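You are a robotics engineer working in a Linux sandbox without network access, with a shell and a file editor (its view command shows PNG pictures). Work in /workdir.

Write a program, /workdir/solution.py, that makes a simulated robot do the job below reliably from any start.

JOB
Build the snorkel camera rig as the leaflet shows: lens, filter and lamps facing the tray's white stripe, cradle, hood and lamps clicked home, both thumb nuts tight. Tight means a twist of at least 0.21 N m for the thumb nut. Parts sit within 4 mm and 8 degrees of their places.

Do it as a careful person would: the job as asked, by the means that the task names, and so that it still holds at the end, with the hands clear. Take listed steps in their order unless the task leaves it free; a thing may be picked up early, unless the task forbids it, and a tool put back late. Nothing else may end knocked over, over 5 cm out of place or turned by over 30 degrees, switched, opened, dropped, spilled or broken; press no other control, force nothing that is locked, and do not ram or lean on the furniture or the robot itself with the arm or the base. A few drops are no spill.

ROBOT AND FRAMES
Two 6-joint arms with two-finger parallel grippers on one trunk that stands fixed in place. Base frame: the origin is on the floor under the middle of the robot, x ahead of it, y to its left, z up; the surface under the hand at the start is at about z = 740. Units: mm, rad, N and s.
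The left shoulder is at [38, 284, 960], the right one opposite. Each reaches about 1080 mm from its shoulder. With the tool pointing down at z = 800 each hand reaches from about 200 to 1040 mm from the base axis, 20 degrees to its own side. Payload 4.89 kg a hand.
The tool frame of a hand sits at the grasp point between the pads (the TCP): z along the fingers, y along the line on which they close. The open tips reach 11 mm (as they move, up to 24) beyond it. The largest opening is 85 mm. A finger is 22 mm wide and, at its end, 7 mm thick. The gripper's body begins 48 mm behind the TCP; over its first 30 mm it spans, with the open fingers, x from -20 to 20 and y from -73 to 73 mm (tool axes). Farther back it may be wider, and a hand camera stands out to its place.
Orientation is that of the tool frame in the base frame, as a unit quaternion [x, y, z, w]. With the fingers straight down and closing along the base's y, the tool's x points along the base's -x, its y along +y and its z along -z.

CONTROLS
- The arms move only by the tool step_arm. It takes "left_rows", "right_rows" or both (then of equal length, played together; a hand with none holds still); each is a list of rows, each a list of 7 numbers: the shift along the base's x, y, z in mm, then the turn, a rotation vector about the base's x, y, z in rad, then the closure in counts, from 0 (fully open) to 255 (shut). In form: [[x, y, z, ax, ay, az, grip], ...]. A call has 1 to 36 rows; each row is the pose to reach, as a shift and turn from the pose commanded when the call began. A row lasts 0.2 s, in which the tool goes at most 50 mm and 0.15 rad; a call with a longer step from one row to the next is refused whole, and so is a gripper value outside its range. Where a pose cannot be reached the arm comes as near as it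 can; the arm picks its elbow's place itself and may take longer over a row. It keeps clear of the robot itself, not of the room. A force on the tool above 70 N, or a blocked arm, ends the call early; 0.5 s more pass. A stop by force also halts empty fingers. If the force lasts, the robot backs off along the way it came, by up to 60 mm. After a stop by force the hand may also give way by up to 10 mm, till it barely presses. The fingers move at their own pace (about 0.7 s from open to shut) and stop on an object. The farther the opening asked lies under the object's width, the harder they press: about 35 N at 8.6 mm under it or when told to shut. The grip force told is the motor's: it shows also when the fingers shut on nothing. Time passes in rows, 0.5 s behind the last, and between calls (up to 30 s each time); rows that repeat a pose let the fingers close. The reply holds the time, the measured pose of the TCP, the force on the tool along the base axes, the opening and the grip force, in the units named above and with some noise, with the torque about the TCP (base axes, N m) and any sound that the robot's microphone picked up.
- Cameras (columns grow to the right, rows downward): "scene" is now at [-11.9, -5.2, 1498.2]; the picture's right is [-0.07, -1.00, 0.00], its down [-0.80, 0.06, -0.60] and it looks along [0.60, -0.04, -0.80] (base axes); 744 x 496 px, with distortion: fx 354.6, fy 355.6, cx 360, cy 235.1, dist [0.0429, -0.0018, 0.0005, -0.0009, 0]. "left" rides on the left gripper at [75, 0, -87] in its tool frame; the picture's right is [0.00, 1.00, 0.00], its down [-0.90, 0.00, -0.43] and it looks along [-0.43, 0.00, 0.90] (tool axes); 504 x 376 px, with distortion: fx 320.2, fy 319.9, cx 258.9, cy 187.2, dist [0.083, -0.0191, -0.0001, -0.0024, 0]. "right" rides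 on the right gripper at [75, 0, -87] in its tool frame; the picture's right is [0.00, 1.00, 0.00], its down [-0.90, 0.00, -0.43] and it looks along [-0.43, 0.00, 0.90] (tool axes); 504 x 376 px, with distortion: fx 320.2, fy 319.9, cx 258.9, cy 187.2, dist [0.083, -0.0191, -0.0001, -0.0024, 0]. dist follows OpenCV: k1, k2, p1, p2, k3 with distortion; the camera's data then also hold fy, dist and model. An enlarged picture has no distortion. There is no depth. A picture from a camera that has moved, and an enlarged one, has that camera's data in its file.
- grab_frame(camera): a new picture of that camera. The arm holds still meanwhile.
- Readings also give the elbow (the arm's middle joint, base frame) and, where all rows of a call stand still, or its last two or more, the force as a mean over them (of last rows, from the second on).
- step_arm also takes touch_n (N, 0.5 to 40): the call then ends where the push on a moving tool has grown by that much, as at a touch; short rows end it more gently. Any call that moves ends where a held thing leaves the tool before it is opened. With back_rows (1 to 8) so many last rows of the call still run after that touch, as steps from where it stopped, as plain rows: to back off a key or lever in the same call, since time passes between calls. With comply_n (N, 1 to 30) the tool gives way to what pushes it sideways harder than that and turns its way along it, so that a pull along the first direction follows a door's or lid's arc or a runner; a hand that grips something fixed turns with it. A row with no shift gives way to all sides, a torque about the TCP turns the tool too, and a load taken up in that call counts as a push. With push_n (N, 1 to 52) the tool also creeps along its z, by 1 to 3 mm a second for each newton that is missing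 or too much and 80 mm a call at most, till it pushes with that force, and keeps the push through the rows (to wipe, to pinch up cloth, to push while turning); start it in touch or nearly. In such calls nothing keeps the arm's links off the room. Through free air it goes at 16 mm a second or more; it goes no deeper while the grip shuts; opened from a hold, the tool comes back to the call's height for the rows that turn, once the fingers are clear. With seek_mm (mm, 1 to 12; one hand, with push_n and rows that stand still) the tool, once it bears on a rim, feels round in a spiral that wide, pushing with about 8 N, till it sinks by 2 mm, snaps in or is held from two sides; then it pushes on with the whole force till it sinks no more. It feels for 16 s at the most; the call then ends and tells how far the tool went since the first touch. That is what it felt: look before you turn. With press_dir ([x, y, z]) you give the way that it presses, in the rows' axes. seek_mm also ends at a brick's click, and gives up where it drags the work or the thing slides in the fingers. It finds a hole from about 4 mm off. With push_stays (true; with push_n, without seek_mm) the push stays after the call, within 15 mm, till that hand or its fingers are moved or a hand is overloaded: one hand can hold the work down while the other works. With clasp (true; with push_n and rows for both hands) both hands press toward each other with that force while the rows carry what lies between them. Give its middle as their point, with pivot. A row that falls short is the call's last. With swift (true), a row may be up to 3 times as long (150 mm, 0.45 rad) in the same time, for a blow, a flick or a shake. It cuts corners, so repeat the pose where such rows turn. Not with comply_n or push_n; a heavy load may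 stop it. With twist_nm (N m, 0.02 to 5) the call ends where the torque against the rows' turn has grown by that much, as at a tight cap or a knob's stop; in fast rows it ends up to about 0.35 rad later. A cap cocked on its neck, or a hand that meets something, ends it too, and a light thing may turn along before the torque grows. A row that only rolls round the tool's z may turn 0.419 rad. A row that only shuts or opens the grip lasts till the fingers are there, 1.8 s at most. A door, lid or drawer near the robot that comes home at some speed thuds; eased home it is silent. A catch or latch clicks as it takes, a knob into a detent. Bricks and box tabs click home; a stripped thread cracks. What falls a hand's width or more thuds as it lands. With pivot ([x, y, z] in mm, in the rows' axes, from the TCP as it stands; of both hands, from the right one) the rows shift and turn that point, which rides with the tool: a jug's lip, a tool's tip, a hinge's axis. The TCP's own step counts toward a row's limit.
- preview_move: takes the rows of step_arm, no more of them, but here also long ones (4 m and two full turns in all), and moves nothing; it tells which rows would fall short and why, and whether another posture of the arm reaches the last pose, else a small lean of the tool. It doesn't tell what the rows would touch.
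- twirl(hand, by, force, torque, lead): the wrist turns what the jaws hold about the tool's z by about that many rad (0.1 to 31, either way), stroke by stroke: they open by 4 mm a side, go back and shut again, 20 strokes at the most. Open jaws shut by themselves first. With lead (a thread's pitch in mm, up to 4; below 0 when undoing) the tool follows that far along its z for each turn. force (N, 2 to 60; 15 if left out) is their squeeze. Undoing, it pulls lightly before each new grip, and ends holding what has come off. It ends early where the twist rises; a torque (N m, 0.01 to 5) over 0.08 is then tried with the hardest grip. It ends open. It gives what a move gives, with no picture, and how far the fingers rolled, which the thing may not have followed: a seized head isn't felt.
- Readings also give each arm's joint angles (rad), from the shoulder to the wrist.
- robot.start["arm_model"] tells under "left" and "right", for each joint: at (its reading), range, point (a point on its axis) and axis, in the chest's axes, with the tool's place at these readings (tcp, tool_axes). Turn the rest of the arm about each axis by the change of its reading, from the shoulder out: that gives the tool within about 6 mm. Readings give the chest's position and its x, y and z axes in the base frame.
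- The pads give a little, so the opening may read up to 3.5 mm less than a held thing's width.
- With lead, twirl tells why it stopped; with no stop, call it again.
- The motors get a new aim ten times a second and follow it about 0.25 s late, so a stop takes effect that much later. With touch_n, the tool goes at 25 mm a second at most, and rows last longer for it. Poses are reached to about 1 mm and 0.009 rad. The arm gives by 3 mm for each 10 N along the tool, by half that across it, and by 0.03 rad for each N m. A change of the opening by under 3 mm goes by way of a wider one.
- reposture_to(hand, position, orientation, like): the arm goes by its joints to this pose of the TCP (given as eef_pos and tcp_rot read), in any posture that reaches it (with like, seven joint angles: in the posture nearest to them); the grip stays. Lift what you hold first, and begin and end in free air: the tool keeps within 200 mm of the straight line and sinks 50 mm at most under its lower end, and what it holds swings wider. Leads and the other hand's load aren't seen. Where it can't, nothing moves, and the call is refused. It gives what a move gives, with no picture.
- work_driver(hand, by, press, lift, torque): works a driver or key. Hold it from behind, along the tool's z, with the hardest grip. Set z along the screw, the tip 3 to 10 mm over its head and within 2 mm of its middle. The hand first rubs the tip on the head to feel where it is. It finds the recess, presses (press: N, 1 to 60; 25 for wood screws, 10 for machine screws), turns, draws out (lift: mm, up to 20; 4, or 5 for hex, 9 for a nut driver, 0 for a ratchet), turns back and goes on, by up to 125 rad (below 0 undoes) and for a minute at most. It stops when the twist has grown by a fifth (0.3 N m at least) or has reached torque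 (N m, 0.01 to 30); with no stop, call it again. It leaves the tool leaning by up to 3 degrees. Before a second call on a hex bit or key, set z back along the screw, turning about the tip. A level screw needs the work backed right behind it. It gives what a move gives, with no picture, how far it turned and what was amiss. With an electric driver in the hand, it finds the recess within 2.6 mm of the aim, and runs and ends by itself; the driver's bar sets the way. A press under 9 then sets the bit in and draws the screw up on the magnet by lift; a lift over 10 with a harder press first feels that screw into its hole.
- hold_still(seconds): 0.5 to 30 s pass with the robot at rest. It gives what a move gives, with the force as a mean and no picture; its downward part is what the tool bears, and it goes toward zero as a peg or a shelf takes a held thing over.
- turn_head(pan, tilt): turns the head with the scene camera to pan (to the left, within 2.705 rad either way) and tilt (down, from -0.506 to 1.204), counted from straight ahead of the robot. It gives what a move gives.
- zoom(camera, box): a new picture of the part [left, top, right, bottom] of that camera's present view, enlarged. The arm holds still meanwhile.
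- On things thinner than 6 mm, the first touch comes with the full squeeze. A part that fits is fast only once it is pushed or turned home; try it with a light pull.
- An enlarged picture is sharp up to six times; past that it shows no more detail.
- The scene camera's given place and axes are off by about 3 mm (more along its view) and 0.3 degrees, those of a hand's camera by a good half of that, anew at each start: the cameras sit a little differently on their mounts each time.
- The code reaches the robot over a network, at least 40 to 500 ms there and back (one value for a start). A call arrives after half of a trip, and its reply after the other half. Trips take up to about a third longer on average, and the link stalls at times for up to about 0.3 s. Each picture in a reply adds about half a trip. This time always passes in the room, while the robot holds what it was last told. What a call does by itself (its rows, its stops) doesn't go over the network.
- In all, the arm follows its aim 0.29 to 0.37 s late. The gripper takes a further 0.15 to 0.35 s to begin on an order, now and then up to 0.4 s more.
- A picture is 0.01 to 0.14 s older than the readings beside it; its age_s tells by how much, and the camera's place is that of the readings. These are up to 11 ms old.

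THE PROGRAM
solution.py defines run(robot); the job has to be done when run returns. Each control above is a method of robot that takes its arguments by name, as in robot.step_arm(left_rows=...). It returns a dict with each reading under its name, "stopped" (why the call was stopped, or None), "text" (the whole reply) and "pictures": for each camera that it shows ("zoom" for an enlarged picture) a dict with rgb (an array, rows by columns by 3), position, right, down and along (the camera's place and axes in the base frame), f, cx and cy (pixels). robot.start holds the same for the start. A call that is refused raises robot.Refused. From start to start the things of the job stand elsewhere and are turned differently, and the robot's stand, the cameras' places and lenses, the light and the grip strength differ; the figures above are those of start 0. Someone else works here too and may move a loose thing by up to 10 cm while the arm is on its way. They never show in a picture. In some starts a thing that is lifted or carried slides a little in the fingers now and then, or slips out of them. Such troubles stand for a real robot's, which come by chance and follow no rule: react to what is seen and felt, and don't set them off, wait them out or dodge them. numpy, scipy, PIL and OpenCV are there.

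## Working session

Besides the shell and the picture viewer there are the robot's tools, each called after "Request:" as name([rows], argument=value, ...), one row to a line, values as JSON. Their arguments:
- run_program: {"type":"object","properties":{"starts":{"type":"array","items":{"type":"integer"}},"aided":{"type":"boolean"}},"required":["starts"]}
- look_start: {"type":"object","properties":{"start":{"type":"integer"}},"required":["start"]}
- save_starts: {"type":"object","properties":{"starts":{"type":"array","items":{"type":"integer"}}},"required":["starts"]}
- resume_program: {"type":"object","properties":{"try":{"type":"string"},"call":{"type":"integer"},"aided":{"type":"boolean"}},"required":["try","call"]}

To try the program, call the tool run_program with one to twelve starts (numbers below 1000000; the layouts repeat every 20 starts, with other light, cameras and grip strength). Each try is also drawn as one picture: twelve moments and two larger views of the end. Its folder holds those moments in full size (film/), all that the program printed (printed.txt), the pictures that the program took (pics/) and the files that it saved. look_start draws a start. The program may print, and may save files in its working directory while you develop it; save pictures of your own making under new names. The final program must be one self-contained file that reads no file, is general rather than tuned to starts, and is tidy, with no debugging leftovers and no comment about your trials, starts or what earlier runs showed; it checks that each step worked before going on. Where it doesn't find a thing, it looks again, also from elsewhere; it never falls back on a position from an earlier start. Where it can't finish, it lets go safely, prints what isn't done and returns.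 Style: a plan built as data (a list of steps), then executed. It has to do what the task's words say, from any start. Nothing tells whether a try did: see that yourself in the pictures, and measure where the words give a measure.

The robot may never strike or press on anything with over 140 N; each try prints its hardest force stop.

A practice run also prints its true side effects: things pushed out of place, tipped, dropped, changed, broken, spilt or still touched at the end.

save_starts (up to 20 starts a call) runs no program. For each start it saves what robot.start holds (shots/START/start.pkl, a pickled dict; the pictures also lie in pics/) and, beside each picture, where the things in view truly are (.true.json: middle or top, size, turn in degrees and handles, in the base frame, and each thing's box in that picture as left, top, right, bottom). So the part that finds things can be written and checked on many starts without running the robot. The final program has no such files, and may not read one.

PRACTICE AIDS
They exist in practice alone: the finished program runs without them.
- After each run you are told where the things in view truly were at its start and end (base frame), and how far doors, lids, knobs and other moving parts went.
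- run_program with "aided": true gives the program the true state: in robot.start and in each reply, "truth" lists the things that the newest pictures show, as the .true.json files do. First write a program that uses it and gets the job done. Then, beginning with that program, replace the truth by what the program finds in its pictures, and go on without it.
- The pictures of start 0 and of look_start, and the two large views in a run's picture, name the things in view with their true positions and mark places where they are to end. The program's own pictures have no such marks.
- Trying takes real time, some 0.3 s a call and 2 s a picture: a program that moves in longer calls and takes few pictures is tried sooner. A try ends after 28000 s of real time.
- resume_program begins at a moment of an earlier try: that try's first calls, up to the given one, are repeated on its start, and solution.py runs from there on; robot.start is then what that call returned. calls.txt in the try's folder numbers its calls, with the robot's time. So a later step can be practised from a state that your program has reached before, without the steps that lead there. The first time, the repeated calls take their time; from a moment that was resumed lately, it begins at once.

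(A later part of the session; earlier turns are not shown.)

```bash
cd /workdir && cat src/10_geometry.py src/20_parts.py src/21_gripper.py src/22_arm.py
```

```text
import itertools
from contextlib import suppress
from dataclasses import dataclass, replace
from functools import cached_property, lru_cache

import cv2
import numpy as np
from scipy.spatial import ConvexHull, cKDTree
from scipy.spatial.transform import Rotation


class Trouble(Exception):
    """Something did not go as it should."""


# ----------------------------------------------------------------------------
# Poses (4 x 4 matrices; mm and rad)
# ----------------------------------------------------------------------------

X, Y, Z = np.eye(3)


def pose(shift=(0, 0, 0), turn=(0, 0, 0)):
    T = np.eye(4)
    T[:3, :3] = cv2.Rodrigues(np.array(turn, float))[0]
    T[:3, 3] = shift
    return T


def frame(origin, x, y, z):
    T = np.eye(4)
    T[:3] = np.column_stack([x, y, z, origin])
    return T


def grid(*axes):
    return np.stack(np.meshgrid(*axes, indexing="ij"), -1).reshape(-1, len(axes))


def planar(moves):
    """Poses for rows of (x, y, turn about z)."""
    poses = np.tile(np.eye(4), (len(moves), 1, 1))
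    poses[:, :2, 3] = moves[:, :2]
    poses[:, 0, 0] = poses[:, 1, 1] = np.cos(moves[:, 2])
    poses[:, 1, 0] = np.sin(moves[:, 2])
    poses[:, 0, 1] = -poses[:, 1, 0]
    return poses


def inverse(T):
    return frame(-T[:3, :3].T @ T[:3, 3], *T[:3, :3])


def apply(T, points):
    return np.asarray(points, float) @ T[:3, :3].T + T[:3, 3]


def shifted(T, by):
    return pose(by) @ T


def turn_between(A, B):
    """Rotation vector, in base axes, that takes pose A to pose B."""
    return Rotation.from_matrix(B[:3, :3] @ A[:3, :3].T).as_rotvec()


def heading(T):
    return np.arctan2(T[1, 0], T[0, 0])


def wrap(angle):
    return (angle + np.pi) % (2 * np.pi) - np.pi


def lean(T):
    return np.arccos(np.clip(T[2, 2], -1, 1))


def norm(v, axis=-1):
    return np.linalg.norm(v, axis=axis)


def unit(v):
    return v / (norm(v)[..., None] + 1e-12)


# ----------------------------------------------------------------------------
# Shapes: unions of convex solids, less their hollows
# ----------------------------------------------------------------------------

class Solid:
    """A convex solid with a paint, and sample points along its edges."""

    def __init__(self, corners, paint, hollow=False, spacing=1.5):
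        hull = ConvexHull(corners)
        self.corners, self.paint, self.hollow = corners, paint, hollow
        self.facets, self.normals = hull.simplices, hull.equations[:, :3]
        self.planes = np.unique(hull.equations.round(5) + 0.0, axis=0)
        i, k = np.nonzero(hull.neighbors > np.arange(len(hull.simplices))[:, None])
        sides = np.stack([self.normals[i], self.normals[hull.neighbors[i, k]]], 1)
        ends = np.stack([hull.simplices[i, (k + 1) % 3], hull.simplices[i, (k + 2) % 3]], 1)
        bent = (sides[:, 0] * sides[:, 1]).sum(1) < 0.9999
        sides, ends = sides[bent], ends[bent]
        along = corners[ends[:, 1]] - corners[ends[:, 0]]
        count = np.maximum(1, (norm(along) / spacing).round()).astype(int)
        edge = np.repeat(np.arange(len(ends)), count)
        self.ends = ends[edge]
        self.share = np.concatenate([(np.arange(n) + 0.5) / n for n in count])[:, None]
        self.points = corners[self.ends[:, 0]] + self.share * along[edge]
        self.tangents, self.lengths = unit(along)[edge], (norm(along) / count)[edge]
        self.sides = -sides[edge] if hollow else sides[edge]
        self.crease = (self.sides[:, 0] * self.sides[:, 1]).sum(1) < 0.8

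    def moved(self, T):
        return Solid(apply(T, self.corners), self.paint, self.hollow)

    def span(self, starts, eye, grow):
        """Where the lines from the starts (0) to the eye (1) enter and leave the solid."""
        height = starts @ self.planes[:, :3].T + self.planes[:, 3] - grow
        rise = (eye - starts) @ self.planes[:, :3].T + 1e-9
        at = -height / rise
        return np.where(rise < 0, at, 0).max(1).clip(0), np.where(rise > 0, at, 1).min(1).clip(None, 1)

    def scatter(self, count):
        """Evenly spread points on the surface, with their normals and the area that each stands for."""
        a, b, c = self.corners[self.facets].transpose(1, 0, 2)
        areas = np.cumsum(norm(np.cross(b - a, c - a)) / 2)
        k = np.arange(count) + 0.5
        facet = np.searchsorted(areas, k / count * areas[-1])
        out, across = np.sqrt(k * 0.7548777 % 1)[:, None], (k * 0.5698403 % 1)[:, None]
        points = a[facet] + out * ((b - a)[facet] + across * (c - b)[facet])
        return points, self.normals[facet] * (-1 if self.hollow else 1), np.full(count, areas[-1] / count)

    def distance(self, points):
        return (points @ self.planes[:, :3].T + self.planes[:, 3]).max(-1)


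def block(paint, x, y, z, radius=0.0, bevel=(0, 0), soft=False, axis=2, **more):
    """A box over the ranges x, y, z, its edges along the axis rounded, its two ends bevelled or soft."""
    ranges = np.roll([x, y, z], 2 - axis, 0).astype(float)
    middle, half = ranges.mean(1), np.ptp(ranges, axis=1) / 2
    steps = 1 if radius == 0 else 4 if radius < 3.5 else 7 if radius < 12 else 10
    corners = []
    for sign, size in zip((-1, 1), bevel):
        for slope in np.linspace(0, np.pi / 2, 1 if size == 0 else 4 if soft else 2):
            inset, level = size * (1 - np.cos(slope)), sign * (half[2] - size * (1 - np.sin(slope)))
            r = max(radius - inset, 0)
            for quarter, towards in enumerate([(1, 1), (-1, 1), (-1, -1), (1, -1)]):
                for a in (quarter + np.linspace(0, 1, steps)) * np.pi / 2:
                    rim = (half[:2] - inset - r) * towards + r * np.array([np.cos(a), np.sin(a)])
                    corners.append([*rim, level])
    return Solid(np.roll(middle + corners, axis - 2, 1), paint, **more)


def disc(paint, radius, span, at=(0, 0), axis=2, **more):
    """A cylinder along the axis; `at` is its place in the two other coordinates."""
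    ranges = [(c - radius, c + radius) for c in at]
    ranges.insert(axis, span)
    return block(paint, *ranges, radius=radius, axis=axis, **more)


def both(half, middle=0.0):
    return middle - half, middle + half


DIRECTIONS = unit(np.array([d for d in itertools.product(range(-2, 3), repeat=3) if np.abs(d).max() == 2], float))


class Shape:
    def __init__(self, *solids):
        self.solids = solids
        self.filled = [s for s in solids if not s.hollow]
        self.hollows = [s for s in solids if s.hollow]
        self.corners = np.vstack([s.corners for s in self.filled])
        self.low, self.high = self.corners.min(0), self.corners.max(0)
        self.middle = (self.low + self.high) / 2
        self.radius = norm(self.corners - self.middle).max()
        for name in ("points", "tangents", "lengths", "sides", "crease"):
            setattr(self, name, np.concatenate([getattr(s, name) for s in solids]))

    def hides(self, points, eye, slack=0.15):
        """Which points the shape hides from the eye (all in the shape's frame)."""
        hidden = np.zeros(len(points), bool)
        gaps = [s.span(points, eye, slack) for s in self.hollows]
        for solid in self.filled:
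            enter, leave = solid.span(points, eye, -slack)
            through = enter < leave
            for gap_enter, gap_leave in gaps:
                through &= ~((gap_enter <= enter) & (leave <= gap_leave))
            hidden |= through
        return hidden

    def outline(self, eye):
        """Indices of the edge samples that show from the eye, as creases or as contours."""
        facing = np.einsum("nkd,nd->nk", self.sides, eye - self.points) > 0
        drawn = np.flatnonzero(np.where(self.crease, facing.any(1), facing[:, 0] != facing[:, 1]))
        return drawn[~self.hides(self.points[drawn], eye)]

    @cached_property
    def skin(self):
        """Points on the surface in mixed order, their paints, and the area that each shows towards DIRECTIONS."""
        counts = np.array([np.clip(12 * np.sqrt(s.scatter(1)[2][0]), 200, 1500) for s in self.solids])
        counts = (counts * min(1, 6000 / counts.sum())).astype(int)
        points, normals, areas = map(np.concatenate, zip(*[s.scatter(n) for s, n in zip(self.solids, counts)]))
        paints = np.repeat([s.paint for s in self.solids], counts)
        real = self.holds(points - 0.05 * normals) & ~self.holds(points + 0.05 * normals)
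        order = np.random.default_rng(0).permutation(np.flatnonzero(real))
        points, paints = points[order], paints[order]
        shown = np.maximum(DIRECTIONS @ normals[order].T, 0) * areas[order]
        for direction, area in zip(DIRECTIONS, shown):
            area[area > 0] *= ~self.hides(points[area > 0], self.middle + 2000 * direction)
        return points, paints, shown.astype(np.float32)

    @cached_property
    def cloud(self):
        """Points some 4 mm apart on the surface."""
        points = np.vstack([self.points, self.skin[0]])
        return points[np.unique((points / 4).round(), axis=0, return_index=True)[1]]

    def holds(self, points):
        return (self.distance(points) < 0) & np.all([s.distance(points) > 0 for s in self.hollows], 0)

    def distance(self, points):
        return np.min([s.distance(points) for s in self.filled], 0)


# ----------------------------------------------------------------------------
# The things. Each has its origin under its middle, z up and its front at -y.
# ----------------------------------------------------------------------------

POST_X, POST_TOP, DECK = 118.0, 164.0, 14.0
RAIL_X = -6.45


def ring(paint, radius, height, bevel, bore):
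    return Shape(disc(paint, radius, (0, height), bevel=(bevel, bevel)), disc(paint, bore, (0, height), hollow=True))


SHAPES = {
    "leaflet": Shape(
        Solid(np.array([(x, y + back, z) for x in both(210) for y, z in ((-98, 6), (50.5, 263)) for back in (0, 4)]), "paper"),
        Solid(np.array([(x, y, z) for x in both(150) for y, z in ((-92, 0), (100, 0), (40, 220))]), "dark")),
    "tray": Shape(
        block("blue", both(145), both(41.5), (2, DECK), 16),
        block("white", both(125), (-41, -33), (DECK - 1, DECK + 0.2)),
        block("dark", both(21.5), both(10.5), (DECK, 18.6)),
        *[disc("steel", 4, (DECK, POST_TOP), (x, 0), bevel=(0, 1)) for x in both(POST_X)]),
    "cradle": Shape(
        block("dark", both(45.8), both(24.1), (0, 10), 1),
        block("white", both(30), (-24.5, -23), (2, 8.5)),
        block("dark", both(40.8), both(19.8), (10, 24), 4.2),
        block("dark", (-37.15, 24.15), both(16.65), (10.2, 24), hollow=True),
        block("dark", (27.2, 37.4), both(16.65), (10.2, 24), hollow=True)),
    "camera": Shape(
        block("dark", both(29.4), both(15.3), (0, 13.9), 1.5, (1.5, 1.5), soft=True),
        block("white", both(29.2), (-10.4, 15.4), (2, 41.8), 3.1, (0, 3.1), soft=True),
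        block("dark", both(25), (15, 15.6), (3, 37)),
        disc("dark", 11.9, (-14.5, -10.4), (0, 28), axis=1),
        disc("red", 5, (41, 42.8), (-16.05, 2.55))),
    "insert": Shape(block("mint", both(4), both(15.6), (0, 40.2), 2, (2, 2), soft=True)),
    "hood": Shape(
        block("glass", both(44.5), both(23.6), (0, 47), 3.4),
        block("glass", both(44.7), both(23.8), (47, 48.7)),
        block("dark", both(23.2, RAIL_X), (-31, -23.8), (2, 42)),
        block("dark", both(20.65, RAIL_X), (-29, -23.7), (5, 42), hollow=True),
        block("dark", both(16.2, RAIL_X), (-31, -23.6), (5, 42), hollow=True),
        block("dark", (8.25, 35.7), both(6.8), (48.7, 61.8), 1, (0, 1), soft=True)),
    "filter": Shape(block("red", both(19.5), both(1.5), (0, 58))),
    "stand": Shape(block("wood", both(35.9), both(39.9), (0, 17.9), 4)),
    "weight": ring("brass", 21, 12, 1, 4.7),
    "grip": ring("dark", 14.5, 72, 2.1, 4.6),
    "bar": Shape(
        block("blue", both(138), both(14), (0, 10)),
        *[disc("blue", 5.1, (0, 10), (x, 0), hollow=True) for x in both(POST_X)]),
    "float": ring("orange", 26, 28, 3.8, 4.75),
    "nut": ring("steel", 15, 14, 1, 4.5),
    "lamp": Shape(
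        disc("dark", 10.5, (0, 13.5)),
        block("yellow", both(17.8), both(21), (13.5, 43), 5.5, (5.5, 5.5), soft=True),
        disc("dark", 13, (-24.8, -21), (0, 28.3), axis=1),
        disc("white", 10.8, (-25, -24), (0, 28.3), axis=1),
        disc("dark", 4.9, (42, 43.9), (0, 10))),
}
# The turns about z that leave a part as it was.
ALL_ROUND = np.radians(np.arange(0, 360, 15))
SAME = {"weight": ALL_ROUND, "grip": ALL_ROUND, "float": ALL_ROUND, "nut": ALL_ROUND, "bar": (0, np.pi)}
# ----------------------------------------------------------------------------
# The robot: a hand in its tool frame, and an arm
# ----------------------------------------------------------------------------

LENS_MOUNT = frame((75, 0, -87.5), Y, unit(np.array([-0.9028, 0, -0.43])), unit(np.array([-0.43, 0, 0.9028])))
LENS_BOX = Solid(apply(LENS_MOUNT, grid(both(19), both(18), (-32, -0.5))), "hand")
BODY = [LENS_BOX, block("hand", (-56, -28), both(19), (-130, -79)), disc("hand", 41, (-205, -100))]


def fingertip(opening):
    """How far the tips reach beyond the TCP at this opening."""
    return np.sqrt(57.15 ** 2 - (opening / 2 - 5.2) ** 2) - 32.6


@lru_cache(None)
def jaws(opening):
    inner, tip = opening / 2, fingertip(opening)
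    link = [(inner + 2, tip - 38), (inner + 30, tip - 45), (72, 0.37 * (85 - opening) - 98), (8, -95)]
    solids = [block("hand", both(20), both(40), (-100, -48))]
    for s in (-1, 1):
        solids += [block("hand", both(11), sorted((s * inner, s * (inner + 7.5))), (tip - 38, tip)),
                   block("hand", both(9), sorted((s * (inner + 7), s * (inner + 15))), (tip - 42, tip - 6)),
                   Solid(np.array([(x, s * y, z) for x in both(19.5) for y, z in link]), "hand")]
    return Shape(*solids)


@lru_cache(None)
def hand_shape(opening):
    return Shape(*jaws(opening).solids, *BODY)
SIDES = {"left": 1, "right": -1}
UPPER_ARM, FOREARM, WRIST_ROLL = 425.0, 392.0, 3.05


def tool_pose(place, yaw, tilt=0.0):
    """Fingers down, the camera behind them; a tilt under zero takes the camera low and the tips ahead."""
    return pose(place, yaw * Z) @ np.diag([-1.0, 1, -1, 1]) @ pose(turn=tilt * Y)


class Posture:
    """How an arm stands for a pose of its tool."""

    def __init__(self, side, T):
        sign, along = SIDES[side], T[:3, 2]
        base, wrist = np.array([60, 420 * sign, 960]), T[:3, 3] - 242 * along
        out = wrist - base
        self.swing = np.arctan2(out[1], out[0]) + sign * np.arcsin(min(134 / norm(out[:2]), 1))
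        ahead, across, _ = pose(turn=self.swing * Z)[:3, :3].T
        link = unit(np.cross(along, across))
        knuckle = wrist - 100 * link
        forward, up = (knuckle - base) @ ahead, knuckle[2] - base[2]
        span = np.hypot(forward, up)
        stoop = np.arctan2(forward, up) - np.arccos(min((UPPER_ARM ** 2 + span ** 2 - FOREARM ** 2) / (2 * UPPER_ARM * span), 1))
        upper, inward = UPPER_ARM * (np.sin(stoop) * ahead + np.cos(stoop) * Z), -sign * across
        elbow, outer = base + 7 * inward + upper, knuckle - 127 * inward
        self.roll = np.arctan2(-T[:3, 0] @ np.cross(link, along), -T[:3, 0] @ link)
        self.spare = min(UPPER_ARM + FOREARM - span - 4, forward - 190, knuckle[0] - 190, sign * knuckle[1] + 330,
                         150 * (WRIST_ROLL - 0.06 - abs(self.roll)))
        self.shoulder = [(base - 170 * Z, base + 30 * Z, 80), (base, base + 138 * inward, 80),
                         (base + 138 * inward, base + 138 * inward + upper, 75)]
        self.limbs = [(elbow, outer, 55), (outer - 20 * inward, knuckle, 50), (knuckle - 25 * link, wrist, 50),
                      (wrist - 25 * along, wrist + 50 * along, 48)]
```

```bash
cd /workdir && cat src/30_fit.py src/31_paint.py
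```

```text
# ----------------------------------------------------------------------------
# Fitting shapes to the edges in pictures
# ----------------------------------------------------------------------------

def sample(image, uv):
    uv = uv.astype(np.float32)
    flat = uv.reshape(-1, 2)
    rows = np.resize(flat, (-(-len(flat) // 1024), 1024, 2))
    values = cv2.remap(image, rows, None, cv2.INTER_LINEAR)
    return values.reshape(rows.size // 2, -1)[:len(flat)].reshape(*uv.shape[:-1], -1)


class View:
    """An enlarged picture (these have no distortion) with its camera's pose."""

    def __init__(self, picture, mount=np.eye(4)):
        axes = np.column_stack([picture["right"], picture["down"], picture["along"]])
        self.told = frame(picture["position"], *Rotation.from_matrix(axes).as_matrix().T)
        self.camera = self.told @ mount
        self.rgb = np.asarray(picture["rgb"], np.float32)
        self.f, self.centre = picture["f"], np.array([picture["cx"], picture["cy"]]) - 0.5
        self.size = np.array(self.rgb.shape[1::-1])
        self.fixtures, self.blockers = [], []   # the robot and the things that may hide a shape, as (shape, pose)
        self._slopes = {}

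    def pixels(self, local):
        return self.f * local[..., :2] / np.maximum(local[..., 2:], 1) + self.centre

    def project(self, points):
        return self.pixels(apply(inverse(self.camera), points))

    def reach(self, point):
        return norm(point - self.camera[:3, 3])

    def inside(self, uv, margin=0):
        return ((uv >= margin) & (uv <= self.size - 1 - margin)).all(-1)

    def at_height(self, uv, z):
        flat = (np.asarray(uv, float) - self.centre) / self.f
        rays = np.concatenate([flat, np.ones_like(flat[..., :1])], -1) @ self.camera[:3, :3].T
        return self.camera[:3, 3] + rays * (z - self.camera[2, 3]) / np.minimum(rays[..., 2:], -1e-3)

    def silhouette(self, shape, T):
        mask = np.zeros(self.size[::-1], np.uint8)
        for solid in shape.filled:
            cv2.fillConvexPoly(mask, cv2.convexHull(self.project(apply(T, solid.corners)).clip(-2e4, 2e4).round().astype(np.int32)), 1)
        return cv2.dilate(mask, np.ones((3, 3))) > 0

    def shadow(self, capsules):
        mask = np.zeros(self.size[::-1], np.uint8)
        for a, b, radius in capsules:
            points = apply(inverse(self.camera), np.vstack([a + radius * DIRECTIONS, b + radius * DIRECTIONS]))
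            if (points[:, 2] > 20).any():
                cv2.fillConvexPoly(mask, cv2.convexHull(self.pixels(points[points[:, 2] > 20]).round().astype(np.int32)), 1)
        return mask > 0

    def blocked(self, points):
        """Which of these points (base frame) lie behind a known thing."""
        hidden = np.zeros(len(points), bool)
        eye = self.camera[:3, 3]
        rays = unit(points - eye)
        for shape, T in self.fixtures + self.blockers:
            near = norm(np.cross(rays, apply(T, shape.middle) - eye)) < shape.radius
            if near.any():
                hidden[near] |= shape.hides(apply(inverse(T), points[near]), apply(inverse(T), eye), 0.0)
        return hidden

    def edge_strength(self, uv, normals, blur):
        """How sharply the colour changes across (and not along) a line at these pixels."""
        if blur not in self._slopes:
            smooth = cv2.GaussianBlur(np.log(self.rgb + 25), (0, 0), blur)
            self._slopes[blur] = [cv2.Sobel(smooth, -1, *order) * blur / 8 for order in ((1, 0), (0, 1))]
        du, dv = (sample(slope, uv) for slope in self._slopes[blur])
        nu, nv = normals[..., :1], normals[..., 1:]
        return np.maximum(norm(du * nu + dv * nv) - norm(du * nv - dv * nu), 0)

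    def edges(self, shape, T, margin=4):
        """The shape's edge samples that this picture should show."""
        index = shape.outline(apply(inverse(T), self.camera[:3, 3]))
        points = apply(T, shape.points[index])
        return index[self.inside(self.project(points), margin) & ~self.blocked(points)]

    def edge_lines(self, shape, seen_as, index):
        """Pixels, their normals and their lengths in mm, of edge samples of a shape posed in the camera's frame."""
        local = apply(seen_as, shape.points[index])
        uv = self.pixels(local)
        along = self.pixels(local + 0.1 * shape.tangents[index] @ seen_as[:3, :3].T) - uv
        scale = local[:, 2] / self.f
        return uv, unit(along[:, ::-1] * (1, -1)), shape.lengths[index] * norm(along) * scale / 0.1, scale


class Match:
    """The picture's edges near those of a shape: for each sample, the peaks across its line."""

    def __init__(self, view, shape, seen_as, reach):
        self.view, self.shape = view, shape
        self.index = view.edges(shape, view.camera @ seen_as)
        self.uv, self.normals, self.weight, self.scale = view.edge_lines(shape, seen_as, self.index)
        self.peaks = self.strength = np.zeros((0, 1))
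        if len(self.index):
            span = int(np.clip(reach / np.median(self.scale), 2, 40)) + 1
            steps = np.arange(-span, span + 1.0)
            s = view.edge_strength(self.uv[:, None] + steps[:, None] * self.normals[:, None], self.normals[:, None], 1.0)
            before, at, after = s[:, :-2], s[:, 1:-1], s[:, 2:]
            is_peak = (at > before) & (at >= after)
            between = (before - after) / np.minimum(2 * (before - 2 * at + after), -1e-6)
            self.peaks = (steps[1:-1] + between * is_peak) * self.scale[:, None]
            self.strength = is_peak * at ** 2 / (at ** 2 + 0.04 ** 2)

    def offsets(self, seen_as):
        uv = self.view.pixels(apply(seen_as, self.shape.points[self.index]))
        return ((uv - self.uv) * self.normals).sum(1) * self.scale

    def pull(self, offsets, spread):
        """For each sample: how far off its edge lies (mm), and how sure that is (0 to 1)."""
        gaps = self.peaks - offsets[:, None]
        odds = self.strength * np.exp(-0.5 * (gaps / np.maximum(spread, 0.6 * self.scale[:, None])) ** 2)
        total = odds.sum(1)
        return (odds * gaps).sum(1) / (total + 1e-9), total / (total + 0.15)


def fit(sightings, sigma, spreads=(1.6, 0.9, 0.5, 0.3), start=None):
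    """Finds the parameters x (prior: zero, with these sigmas) that best lay shapes on the pictures' edges.

    sightings(x) lists (view, shape, pose in the camera's frame). Returns x and the share of the edges found.
    """
    sigma = np.asarray(sigma, float)
    x = np.zeros(len(sigma)) if start is None else np.array(start, float)
    found = 0.0
    for spread in spreads:
        matches = [Match(*seen, 2.5 * spread + 0.5) for seen in sightings(x)]
        weight = np.concatenate([m.weight for m in matches])
        if weight.sum() < 10:
            return x, 0.0

        def offsets(x):
            return [m.offsets(seen[2]) for m, seen in zip(matches, sightings(x))]

        here = np.concatenate(offsets(x))
        slopes = np.array([(np.concatenate(offsets(x + 1e-4 * d)) - here) / 1e-4 for d in np.eye(len(x))]).T
        for _ in range(5):
            gap, sure = np.concatenate([m.pull(o, spread) for m, o in zip(matches, offsets(x))], 1)
            weighted = slopes.T * weight * sure / (0.5 + spread) ** 2
            x = x + np.linalg.solve(weighted @ slopes + np.diag(sigma ** -2), weighted @ gap - x / sigma ** 2)
        found = weight @ sure / weight.sum()
    return x, found


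def settle(view, shape, T, sigma, spreads, about=None):
    """Lays a shape on its edges; sigma is how far it may shift and turn, in its own frame or the given one."""
    about = T if about is None else about
    free = np.flatnonzero(sigma)

    def moved(x):
        return about @ pose(*(x @ np.eye(6)[free]).reshape(2, 3)) @ inverse(about) @ T

    x, found = fit(lambda x: [(view, shape, inverse(view.camera) @ moved(x))], np.array(sigma)[free], spreads)
    return moved(x), found


def trace(view, shape, T, reach, turn):
    """The pose within a reach and a turn of T, on the same level, whose outline lies on the clearest edges."""
    index = view.edges(shape, T, -np.inf)
    index = index[::len(index) // 100 + 1]
    normals = view.edge_lines(shape, inverse(view.camera) @ T, index)[1]
    shifts = np.arange(-reach, reach + 1, 5.0)
    scores, poses = [], []
    for angle in np.arange(-turn, turn, 5 / shape.radius):
        tried = T @ planar(grid(shifts, shifts, [angle]))
        uv = view.project(shape.points[index] @ tried[0, :3, :3].T + tried[:, None, :3, 3])
        strength = view.edge_strength(uv, normals, 2.0) ** 2
        score = np.where(view.inside(uv, 4), strength / (strength + 0.02 ** 2), 0.5).mean(1)
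        scores.append(score.max())
        poses.append(tried[score.argmax()])
    return poses[np.argmax(scores)]


def stitch(pictures):
    """One picture out of several enlarged ones of a camera that stood still."""
    f = pictures[0]["f"]
    spans = np.array([(np.array([(0, 0), p["rgb"].shape[1::-1]]) - (p["cx"], p["cy"])) * f / p["f"] for p in pictures])
    low, high = spans[:, 0].min(0), spans[:, 1].max(0)
    size = tuple((high - low).astype(int))
    total, weight = 0.0, 1e-9
    for picture, span in zip(pictures, spans):
        scale = f / picture["f"]
        warp = np.column_stack([np.eye(2) * scale, span[0] - low + (scale - 1) / 2])
        inset = np.minimum.outer(*[np.minimum(np.arange(n), np.arange(n)[::-1]) for n in picture["rgb"].shape[:2]])
        share = cv2.warpAffine(inset.clip(0.01, 30).astype(np.float32) ** 2, warp, size)[..., None]
        total = total + share * cv2.warpAffine(picture["rgb"], warp, size, borderMode=cv2.BORDER_REPLICATE)
        weight = weight + share
    return dict(pictures[0], rgb=total / weight, cx=-low[0], cy=-low[1])
# ----------------------------------------------------------------------------
# Finding shapes by their colours
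# ----------------------------------------------------------------------------

# How each paint looks, against the table's colour: means and spreads of (brightness, redness, blueness).
PAINTS = {
    "table": [((0, 0, 0), (0.1, 0.018, 0.022)), ((-0.25, 0.01, -0.01), (0.3, 0.03, 0.04))],
    "blue": [((-0.75, -0.65, 0.6), (0.35, 0.15, 0.13)), ((0, -0.45, 0.35), (0.4, 0.2, 0.2))],
    "brass": [((-0.7, 0.19, -0.72), (0.35, 0.06, 0.2)), ((0.1, 0.1, -0.5), (0.3, 0.07, 0.25))],
    "yellow": [((-0.35, 0.09, -1.05), (0.2, 0.05, 0.2)), ((-0.7, 0.13, -0.8), (0.4, 0.07, 0.3))],
    "orange": [((-0.6, 0.72, -0.85), (0.25, 0.12, 0.2)), ((-1.1, 0.72, -0.55), (0.4, 0.18, 0.25))],
    "red": [((-1.2, 1.2, -0.1), (0.4, 0.45, 0.15)), ((-0.7, 0.65, 0), (0.4, 0.2, 0.13))],
    "dark": [((-1.8, -0.02, 0.06), (0.4, 0.08, 0.1)), ((-0.95, -0.1, 0.17), (0.3, 0.05, 0.08))],
    "glass": [((-0.38, -0.13, 0.08), (0.17, 0.04, 0.04)), ((-0.5, -0.18, 0.1), (0.3, 0.07, 0.06))],
    "mint": [((-0.05, -0.25, -0.1), (0.2, 0.07, 0.06)), ((-0.5, -0.22, -0.18), (0.35, 0.1, 0.1))],
    "steel": [((-0.1, -0.03, 0.09), (0.3, 0.035, 0.035)), ((-0.55, 0.02, 0.02), (0.25, 0.035, 0.05))],
    "white": [((0.25, -0.08, 0.13), (0.17, 0.035, 0.045)), ((-0.4, -0.03, 0.06), (0.3, 0.04, 0.05))],
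    "wood": [((-0.3, 0.16, -0.19), (0.2, 0.035, 0.05)), ((-0.9, 0.2, -0.27), (0.35, 0.05, 0.07))],
}


def largest_patch(mask):
    count, labels, stats, _ = cv2.connectedComponentsWithStats(mask)
    if count < 2:
        raise Trouble("the picture shows nothing that is known")
    return np.argwhere(labels == 1 + stats[1:, cv2.CC_STAT_AREA].argmax())[:, ::-1].astype(np.int32)


class Colours:
    """For each pixel of a view, the evidence for each paint."""

    def __init__(self, view, table_colour):
        self.view = view
        shade = np.log(cv2.GaussianBlur(view.rgb, (0, 0), 0.8) + 12) - table_colour.astype(np.float32)
        look = np.dstack([shade.mean(2), shade[..., 0] - shade[..., 1], shade[..., 2] - shade[..., 1]])
        odds = {paint: sum((1 + (((look - np.float32(mean)) / np.float32(spread)) ** 2).sum(2) / 8) ** -5.5
                           / np.float32(np.prod(spread)) for mean, spread in looks) for paint, looks in PAINTS.items()}
        other = odds["table"] + 0.05 * sum(odds.values()) + 0.3
        self.bare = odds["table"] > 0.5 * sum(odds.values()) + 30
        self.evidence = {paint: np.log((odds[paint] + 0.1) / other).clip(-2, 2) for paint in PAINTS}
        lines = cv2.morphologyEx(look[..., 0], cv2.MORPH_BLACKHAT, np.ones((9, 9))) > 0.12
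        self.printed = cv2.erode(cv2.morphologyEx(lines.astype(np.uint8), cv2.MORPH_CLOSE, np.ones((41, 41))), np.ones((31, 31)))
        self.evidence["paper"] = 4.0 * cv2.dilate(self.printed, np.ones((41, 41))) - 2
        self.open = np.ones(self.bare.shape, np.uint8)

    def rim_of_table(self):
        """The pixels at the corners of the table's outline."""
        return cv2.convexHull(largest_patch(cv2.erode(self.bare * self.open, np.ones((5, 5)))))[:, 0]

    def foot_of_print(self, level):
        """Where the largest printed area, under its middle, meets the table."""
        u, v = largest_patch(self.printed * self.open).T
        lowest = [v[u == column].max() for column in np.unique(u)]
        return self.view.at_height((np.median(u[v > np.median(v)]), np.median(lowest) + 15), level)

    def cover(self, shape, T):
        """Leaves out the pixels that a known thing explains."""
        self.open[self.view.silhouette(shape, T)] = 0

    def score(self, shape, poses, count=None):
        """For each pose, the evidence summed over the shape's visible skin, and how large that skin looks."""
        points, paints, shown = shape.skin
        seen_as = (inverse(self.view.camera) @ poses).astype(np.float32)
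        towards = -np.einsum("nij,ni->nj", seen_as[:, :3, :3], seen_as[:, :3, 3]) - shape.middle
        areas = shown[(towards @ DIRECTIONS.T).argmax(1), :count] * len(points) / len(points[:count])
        local = points[:count].astype(np.float32) @ seen_as[:, :3, :3].transpose(0, 2, 1) + seen_as[:, None, :3, 3]
        uv = self.view.pixels(local).round()
        u, v = uv.clip(0, self.view.size - 1).astype(int).transpose(2, 0, 1)
        areas = areas * self.view.inside(uv) * self.open[v, u] * (1000 / local[..., 2]) ** 2
        total = 0
        for paint in set(paints[:count]):
            k = np.flatnonzero(paints[:count] == paint)
            total = total + (areas[:, k] * self.evidence[paint][v[:, k], u[:, k]]).sum(1)
        return total, areas.sum(1)

    def guesses(self, shape, T, reach, turn, plane=None):
        """Likely poses within a reach and a turn of T, which is moved in its own xy-plane or in the given one."""
        plane = T if plane is None else plane
        step = np.array([1, 1, 0]) * np.clip(reach / 4, 2, 14) + (0, 0, min(turn / 3, 16 / shape.radius, 0.3) + 1e-9)
        shifts = np.arange(-round(reach / step[0]), round(reach / step[0]) + 1)
        turns = np.arange(-round(turn / step[2]), round(turn / step[2]) + 1)
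        moves = grid(shifts, shifts, turns) * step
        near = grid((0, -1, 1), (0, -1, 1), (0, -1, 1) if turn else (0,)) * step

        def rate(moves, count):
            return self.score(shape, plane @ planar(moves) @ inverse(plane) @ T, count)[0]

        scores, found = rate(moves, 200), []
        while len(found) < (6 if turn > 1 else 2) and scores.max() > 0:
            move = moves[scores.argmax()]
            scores[(norm(moves[:, :2] - move[:2]) < 2.5 * step[0]) & (abs(wrap(moves[:, 2] - move[2])) < 0.8)] = 0
            for scale, count in ((0.5, 600), (0.25, 1200), (0.1, None)):
                for _ in range(8):
                    best = rate(move + scale * near, count).argmax()
                    move = move + scale * near[best]
                    if best == 0:
                        break
            found.append(plane @ planar(move[None])[0] @ inverse(plane) @ T)
        return found

    def spots(self, shape, height, count):
        """Places on a level plane where the shape's paints gather."""
        _, paints, shown = shape.skin
        share = {paint: shown[:, paints == paint].sum() / shown.sum() for paint in set(paints)}
        heat = sum(s * self.evidence[paint].clip(0) for paint, s in share.items()) * self.open
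        distance = self.view.reach(self.view.at_height(self.view.size / 2, height))
        size = 0.4 * shape.radius * self.view.f / distance
        shrink = max(1, int(size / 3))
        heat = cv2.GaussianBlur(cv2.blur(heat, (shrink, shrink))[::shrink, ::shrink], (0, 0), size / shrink)
        v, u = np.nonzero((heat == cv2.dilate(heat, np.ones((7, 7)))) & (heat > 0.3 * heat.max() + 1e-3))
        return self.view.at_height(np.column_stack([u, v])[np.argsort(-heat[v, u])[:count]] * shrink, height)

    def judge(self, shape, guesses, sigma=(4, 4, 0, 0, 0, 0.1), about=None):
        """Settles the better guesses on the picture's edges; gives those that will do as (merit, pose)."""
        if not guesses:
            return []
        scores = self.score(shape, np.array(guesses))[0]
        spreads = np.array([3, 2, 1.2, 0.7]) * max(self.view.reach(guesses[0][:3, 3]) / self.view.f, 0.6)
        good = []
        for k in np.argsort(-scores)[:4]:
            if scores[k] >= scores.max() - 0.3 * abs(scores.max()):
                T, share = settle(self.view, shape, guesses[k], sigma, spreads, about)
                (score,), (area,) = self.score(shape, T[None])
                if share > 0.42 and score / (area + 1e-9) + 3 * share > 2:
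                    good.append(((score + area) * share, T))
        return good


def best(judged):
    return max(judged, key=lambda entry: entry[0])[1] if judged else None
```

```bash
cd /workdir && cat src/40_world.py src/41_grasps.py src/50_hand.py
```

```text
# ----------------------------------------------------------------------------
# What is known of the table, and the room that it leaves to the arms
# ----------------------------------------------------------------------------

CLEAR = 15.0    # least gap to any thing on the way
CRUISE = 85.0   # least height over the table on the way


@dataclass(eq=False)
class Thing:
    kind: str
    local: np.ndarray = None    # its pose in its carrier's frame; None while it is not found
    carrier: object = None      # the stand, the tray or a hand; None for the table
    doubt: float = 6.0          # how much extra room it is given
    studied: bool = False       # whether a close look has told which way it faces

    @property
    def shape(self):
        return SHAPES[self.kind]

    @property
    def place(self):
        if self.carrier is None:
            return self.local
        return None if self.carrier.place is None else self.carrier.place @ self.local

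    def put(self, place, carrier=None):
        self.carrier, self.local = carrier, place if carrier is None else inverse(carrier.place) @ place


class World:
    def __init__(self):
        self.level = 740.0
        self.outline = ConvexHull(grid((450, 800), (-450, 450))).equations
        self.leaflet, self.tray, stand = Thing("leaflet", doubt=12), Thing("tray"), Thing("stand", doubt=0)
        loose = ["hood", "cradle", "camera"] + [kind for kind in ("lamp", "float", "grip", "weight", "nut") for _ in range(2)]
        self.things = [self.leaflet, self.tray, Thing("bar"), stand, *map(Thing, loose),
                       Thing("filter", pose((0, -23, 6)), stand, 0), Thing("insert", pose((0, 15.8, 6)), stand, 0)]

    def known(self, *but):
        return [thing for thing in self.things if thing.place is not None and thing not in but]

    def carried_by(self, carrier):
        return [thing for thing in self.things if thing.carrier is carrier]

    def loose(self, kind):
        return [thing for thing in self.things if thing.kind == kind and thing.carrier is not self.tray]

    def whole(self, thing):
        """The shape of a thing with all that it carries."""
        extra = [solid.moved(part.local) for part in self.carried_by(thing) for solid in part.shape.solids]
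        return Shape(*thing.shape.solids, *extra) if extra else thing.shape

    def inland(self, points):
        """How far inside the table's edge these points lie."""
        return -(points[:, :2] @ self.outline[:, :2].T + self.outline[:, 2]).max(1)

    def free_spots(self, part, count):
        """Places where a part can be set down, those in easy reach of both hands first."""
        spots = grid(np.arange(380, 800, 30.0), np.arange(-390, 391, 30.0), [self.level])
        taken = np.vstack([apply(thing.place, thing.shape.cloud)[:, :2] for thing in self.known(part)])
        free = np.minimum(cKDTree(taken).query(spots[:, :2])[0], self.inland(spots)) - part.shape.radius
        cost = np.where(free > 25, norm(spots[:, :2] - (540, 0)) - 3 * free.clip(0, 80), np.inf)
        chosen = []
        while len(chosen) < count and cost.min() < np.inf:
            chosen.append(spots[cost.argmin()])
            cost[norm(spots - chosen[-1]) < 70] = np.inf
        return chosen


def glide(side, A, B, step=45.0, turn=0.14):
    """Poses from A (left out) to B along a straight line, turning the way that the wrist allows."""
    first, last = Posture(side, A), Posture(side, B)
    roughly = last.roll + last.swing - first.roll - first.swing
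    spin = roughly + wrap(np.arctan2(*B[1::-1, 1]) - np.arctan2(*A[1::-1, 1]) - roughly)
    rest = turn_between(A, pose(turn=-spin * Z) @ B)
    count = int(max(norm(B[:3, 3] - A[:3, 3]) / step, np.hypot(abs(spin) + abs(rest[2]), norm(rest[:2])) / turn)) + 1
    poses = []
    for share in np.arange(1, count + 1) / count:
        T = pose(turn=share * spin * Z) @ pose(turn=share * rest) @ A
        T[:3, 3] = A[:3, 3] + share * (B[:3, 3] - A[:3, 3])
        poses.append(T)
    return poses


class Space:
    """Tells where one hand can be, with the thing that it holds, if any, as (shape, pose in the tool frame)."""

    def __init__(self, side, world, *but):
        self.side, self.level = side, world.level
        things = world.known(*but)
        self.points = np.vstack([np.zeros((0, 3))] + [apply(thing.place, thing.shape.cloud) for thing in things])
        self.doubt = np.repeat([thing.doubt for thing in things], [len(thing.shape.cloud) for thing in things])

    def gap(self, shape, T):
        local = apply(inverse(T), self.points)
        near = ((local > shape.low - 45) & (local < shape.high + 45)).all(1)
        return (shape.distance(local[near]) - self.doubt[near]).min(initial=30)

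    def room(self, T, opening, load=None):
        """The least gap between the hand and the things, up to 30 mm; under zero if the arm can't be there."""
        posture = Posture(self.side, T)
        if posture.spare < 0:
            return posture.spare
        gaps = [self.gap(hand_shape(round(opening)), T), apply(T, LENS_BOX.corners)[:, 2].min() - self.level - 5]
        if load:
            gaps.append(self.gap(load[0], T @ load[1]))
        for a, b, radius in posture.limbs:
            near = self.points[:, 2] > min(a[2], b[2]) - radius - 45
            out = self.points[near] - a
            out -= (out @ (b - a) / norm(b - a) ** 2).clip(0, 1)[:, None] * (b - a)
            gaps.append((norm(out) - self.doubt[near] - radius).min(initial=min(a[2], b[2]) - radius - self.level - 10))
        return min(gaps)

    def height(self, T, opening, load=None):
        corners = [apply(T, hand_shape(round(opening)).corners)] + ([apply(T @ load[1], load[0].corners)] if load else [])
        return np.vstack(corners)[:, 2].min() - self.level

    def hover(self, T, rise, opening, load=None):
        """The lowest pose, at least that far over T, from which the hand may travel; None if there is none."""
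        rise = max(rise, CRUISE - self.height(T, opening, load))
        for above in (shifted(T, (rise + more) * Z) for more in range(0, 121, 20)):
            room = self.room(above, opening, load)
            if room >= CLEAR or room < 0:
                return above if room > 0 else None
        return None

    def effort(self, T, rise, openings, load):
        """How awkward it is to come straight down to T and to work there; infinite if it can't be done."""
        opening, room = max(openings), min(self.room(T, opening) for opening in openings)
        above = self.hover(T, rise, opening, load) if room > 0.3 else None
        if above is None:
            return np.inf
        room = min(room, *[self.room(T + share * (above - T), opening) for share in (0.15, 0.35, 0.65)])
        spare = min(Posture(self.side, T).spare, Posture(self.side, above).spare)
        return 8 / (min(room, 25) + 3) + 25 / (spare + 10) + 0.1 * abs(Posture(self.side, T).roll) if room > 0.3 else np.inf

    def route(self, start, goal, opening, load=None):
        """The corners of a free way from start to goal."""
        ends = (start, goal)
        gap = max(min(CLEAR, *[self.room(T, opening, load) for T in ends]) - 3, 0)
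        height = min(CRUISE, *[self.height(T, opening, load) for T in ends]) - 3

        def free(A, B):
            return all(self.room(T, opening, load) >= gap and self.height(T, opening, load) >= height
                       for T in glide(self.side, A, B, 25, 0.12))

        def raised(T, top, inward):
            towards = unit(np.array([60 - T[0, 3], 420 * SIDES[self.side] - T[1, 3], 0]))
            return shifted(T, max(top - T[2, 3], 0) * Z + inward * towards)

        if free(start, goal):
            return [goal]
        for inward, top in itertools.product((0, 50, 130, -80), self.level + np.array([200, 250, 300, 370])):
            A, B = (raised(T, top, inward) for T in ends)
            middle = (A[:3, 3] + B[:3, 3]) / 2
            detours = [[]] + [[frame(middle, *T[:3, :3].T) for T in ends]]
            for corners in ([A, *detour, B, goal] for detour in detours):
                if all(map(free, [start] + corners, corners)):
                    return [T for before, T in zip([start] + corners, corners) if not np.allclose(before, T)]
        raise Trouble(f"the {self.side} hand has no free way")

    def vantage(self, target, distance, yaw, tilt, opening, load=None):
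        """A pose from which the hand's camera faces the target, about as asked; None if there is none."""
        changes = grid(np.radians(np.arange(-180, 180, 20)), (0, -0.25, -0.5), (0, 40, 90, 160))
        for turn, dip, farther in changes[np.argsort(abs(changes) @ (1, 1.5, 0.005), kind="stable")]:
            T = tool_pose(target, yaw + turn, max(tilt + dip, -0.7))
            T = shifted(T, target - apply(T @ LENS_MOUNT, (distance + farther) * Z))
            if (Posture(self.side, T).spare > 15 and self.height(T, opening, load) >= CRUISE
                    and self.room(T, opening, load) >= 25):
                return T
        return None
# ----------------------------------------------------------------------------
# Grasps
# ----------------------------------------------------------------------------

@dataclass(frozen=True, eq=False)
class Grasp:
    tool: np.ndarray    # the tool's pose in the part's frame
    width: float
    play: float         # gap between each open finger and the part
    cost: float
    seats: bool         # whether the part can be seated from this grasp

    @property
    def opening(self):
        return self.width + 2 * self.play

    @property
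    def parting(self):
        """The opening at which the part is let go."""
        return self.width + 2 * min(self.play, 4)


def pinch(width, floor, yaws, tilts, at=(0, 0), play=8, cost=0.0, seats=True):
    """Grasps with the pads' lowest corner at the height `floor`; yaws and tilts in degrees, the best tilt first."""
    grasps = []
    for yaw, tilt in itertools.product(np.radians(yaws), np.radians(tilts)):
        side = 1 if tilt <= 0 else -1
        T = tool_pose((0, 0, 0), yaw, tilt)
        corner = (*at, floor) - pose(turn=yaw * Z)[:3, 0] * side * 11 * np.cos(tilt) * (1 - abs(tilt) / (np.pi / 4))
        T = shifted(T, corner - apply(T, (11 * side, 0, fingertip(width))))
        grasps.append(Grasp(T, width, play, cost + 2.5 * abs(tilt - np.radians(tilts[0])), seats))
    return grasps


ACROSS_X, ACROSS_Y, TILTS = (90, -90), (0, 180), (0, 15, -15, 30, -30)
GRASPS = {
    "cradle": pinch(39.6, 11.5, ACROSS_Y, TILTS),
    "camera": pinch(58.4, 20, ACROSS_X, TILTS) + pinch(30.1, 20, ACROSS_Y, TILTS, (0, 0.55), cost=1, seats=False),
    "insert": pinch(31.2, 24, ACROSS_Y, TILTS, (3, 0), play=3),
    "hood": pinch(47.4, 28, ACROSS_Y, (0, 10, -10), (RAIL_X, 0))
    + pinch(54.8, 20, ACROSS_Y, (-30, -20), (RAIL_X, -3.6), cost=1, seats=False),
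    "filter": pinch(3, 46.5, ACROSS_Y, TILTS, play=4),
    "weight": pinch(42, 1.5, (0,), (-39,)) + pinch(42, 1.5, (0,), (0, -20), seats=False),
    "grip": pinch(29, 46, (0,), (-39,)) + pinch(29, 46, (0,), (0, -20), seats=False),
    "bar": pinch(28, 1.5, (180,), (0, 12, -12), (42, 0)) + pinch(28, 1.5, (0,), (0, -20, -35), cost=1, seats=False),
    "float": pinch(52, 8, (0,), (0, -20, -39)),
    "nut": pinch(30, 1.5, (0,), (0,)) + pinch(30, 1.5, (0,), (-20, -39), cost=1, seats=False),
    "lamp": pinch(35.6, 24, ACROSS_X, TILTS) + pinch(46, 20, ACROSS_Y, TILTS, (0, -2), cost=1, seats=False),
}


def handiest(space, kind, place, held, rise, openings):
    """Of the part's poses that are as good as `place`, the one that a hand holding it so works at best, with the effort."""
    places = [place @ pose(turn=turn * Z) for turn in SAME.get(kind, (0,))]
    efforts = [space.effort(T @ inverse(held), rise, openings, (SHAPES[kind], held)) for T in places]
    return min(efforts), places[np.argmin(efforts)]
# ----------------------------------------------------------------------------
# The hands
# ----------------------------------------------------------------------------

class Link:
    """The robot, with its newest readings."""

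    def __init__(self, robot):
        self.robot, self.readings, self.heard = robot, dict(robot.start), ""

    def call(self, control, **arguments):
        try:
            reply = getattr(self.robot, control)(**arguments)
        except self.robot.Refused as refusal:
            raise Trouble(f"{control} was refused: {refusal}") from refusal
        self.readings.update(reply)
        self.heard += " " + str(reply.get("heard", ""))
        return reply

    def zoom(self, camera, low, high):
        """An enlarged picture of what the camera sees between these slopes (right and down over along)."""
        lens = self.robot.start["pictures"][camera]
        box = (np.array([low, high]) * lens["f"] + (lens["cx"], lens["cy"])).clip(0, lens["rgb"].shape[1::-1])
        return self.call("zoom", camera=camera, box=[round(edge) for edge in box.flat])["pictures"]["zoom"]


class Hand:
    def __init__(self, link, world, side):
        self.link, self.world, self.side = link, world, side
        self.opening = 85.0         # as last asked
        self.grasp = None
        self.mount = np.eye(4)      # the camera's true pose in the frame of its told one
        self.bias = np.zeros(3)     # of the TCP's reading, against the camera's told place

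    @property
    def place(self):
        readings = self.link.readings
        return pose(readings[self.side + "_eef_pos"] + self.bias, Rotation.from_quat(readings[self.side + "_tcp_rot"]).as_rotvec())

    @property
    def width(self):
        return self.link.readings[self.side + "_gripper_width"]

    @property
    def held(self):
        return next(iter(self.world.carried_by(self)), None)

    @property
    def bulk(self):
        """The opening and the load, as a Space takes them."""
        return (self.width, (self.held.shape, self.held.local)) if self.held else (max(self.width, self.opening), None)

    @property
    def space(self):
        return Space(self.side, self.world, self.held)

    def follow(self, poses, **options):
        """Takes the tool through these poses; tells whether something stopped it."""
        closure = int(np.clip(round(255 * (1 - self.opening / 85)), 0, 255))
        while poses:
            here = self.place
            count = 36 if all(norm(turn_between(here, T)) < 2.8 for T in poses[:36]) else 18
            rows = [[*map(float, T[:3, 3] - here[:3, 3]), *map(float, turn_between(here, T)), closure] for T in poses[:count]]
            stopped = self.link.call("step_arm", **{self.side + "_rows": rows}, **options)["stopped"]
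            self.check_hold()
            if stopped:
                return True
            poses = poses[count:]
        return False

    def check_hold(self):
        part = self.held
        if part and self.width < max(self.grasp.width - 8, 0.4 * self.grasp.width):
            part.put(None)
            raise Trouble(f"the {part.kind} is no longer in the {self.side} hand")

    def move(self, goal, step=45.0, rest=0, **options):
        return self.follow(glide(self.side, self.place, goal, step) + [goal] * rest, **options)

    def go(self, goal, step=45.0):
        """A straight move through free air."""
        if self.move(goal, step, rest=1) or norm(self.place[:3, 3] - goal[:3, 3]) > 6 or norm(turn_between(self.place, goal)) > 0.05:
            raise Trouble(f"the {self.side} hand did not get to its goal")

    def travel(self, goal):
        for corner in self.space.route(self.place, goal, *self.bulk):
            self.go(corner)

    def settle(self, goal, points, tolerance):
        """Repeats a small move until these points (tool frame) lie that near to where the goal puts them."""
        for _ in range(7):
            off = apply(self.place, points) - apply(goal, points)
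            if norm(off[:, :2]).max() < tolerance and abs(off[:, 2].mean()) < 1.2:
                return
            self.follow([goal])

    def grip(self, opening):
        self.opening = opening
        self.follow([self.place])

    def press(self, force, **options):
        """Pushes straight down; with seek_mm it feels round for the way in."""
        self.follow([self.place] * (3 if options else 10), push_n=force, press_dir=[0, 0, -1], **options)

    def rise(self, by=0.0):
        """Straight up, to where the hand may travel."""
        above = self.space.hover(self.place, by, *self.bulk)
        self.go(shifted(self.place, by * Z) if above is None else above, 25)

    def park(self):
        goal = tool_pose((400, 600 * SIDES[self.side], 1080), 0)
        if not np.allclose(self.place, goal, atol=np.array([0.1, 0.1, 0.1, 20])):
            self.travel(goal)

    def look(self, points=None):
        """A view from the hand's camera: all of it, or the part round these points."""
        low, high = np.array([-1.0, -1.0]), np.array([1.0, 1.0])
        if points is not None:
            local = apply(inverse(self.place @ LENS_MOUNT), points)
            slopes = (local[:, :2] / local[:, 2:].clip(1)).clip((-0.75, -0.57), (0.75, 0.57))
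            half = max(*(np.ptp(slopes, axis=0) / 2 + 0.08) / (4, 3), 0.07) * np.array([4, 3])
            low, high = (slopes.min(0) + slopes.max(0)) / 2 + [-half, half]
        view = View(self.link.zoom(self.side, low, high), self.mount)
        self.bias = self.bias + (view.told @ inverse(LENS_MOUNT))[:3, 3] - self.place[:3, 3]
        view.fixtures = [(jaws(round(self.width)), self.place)]
        return view
```

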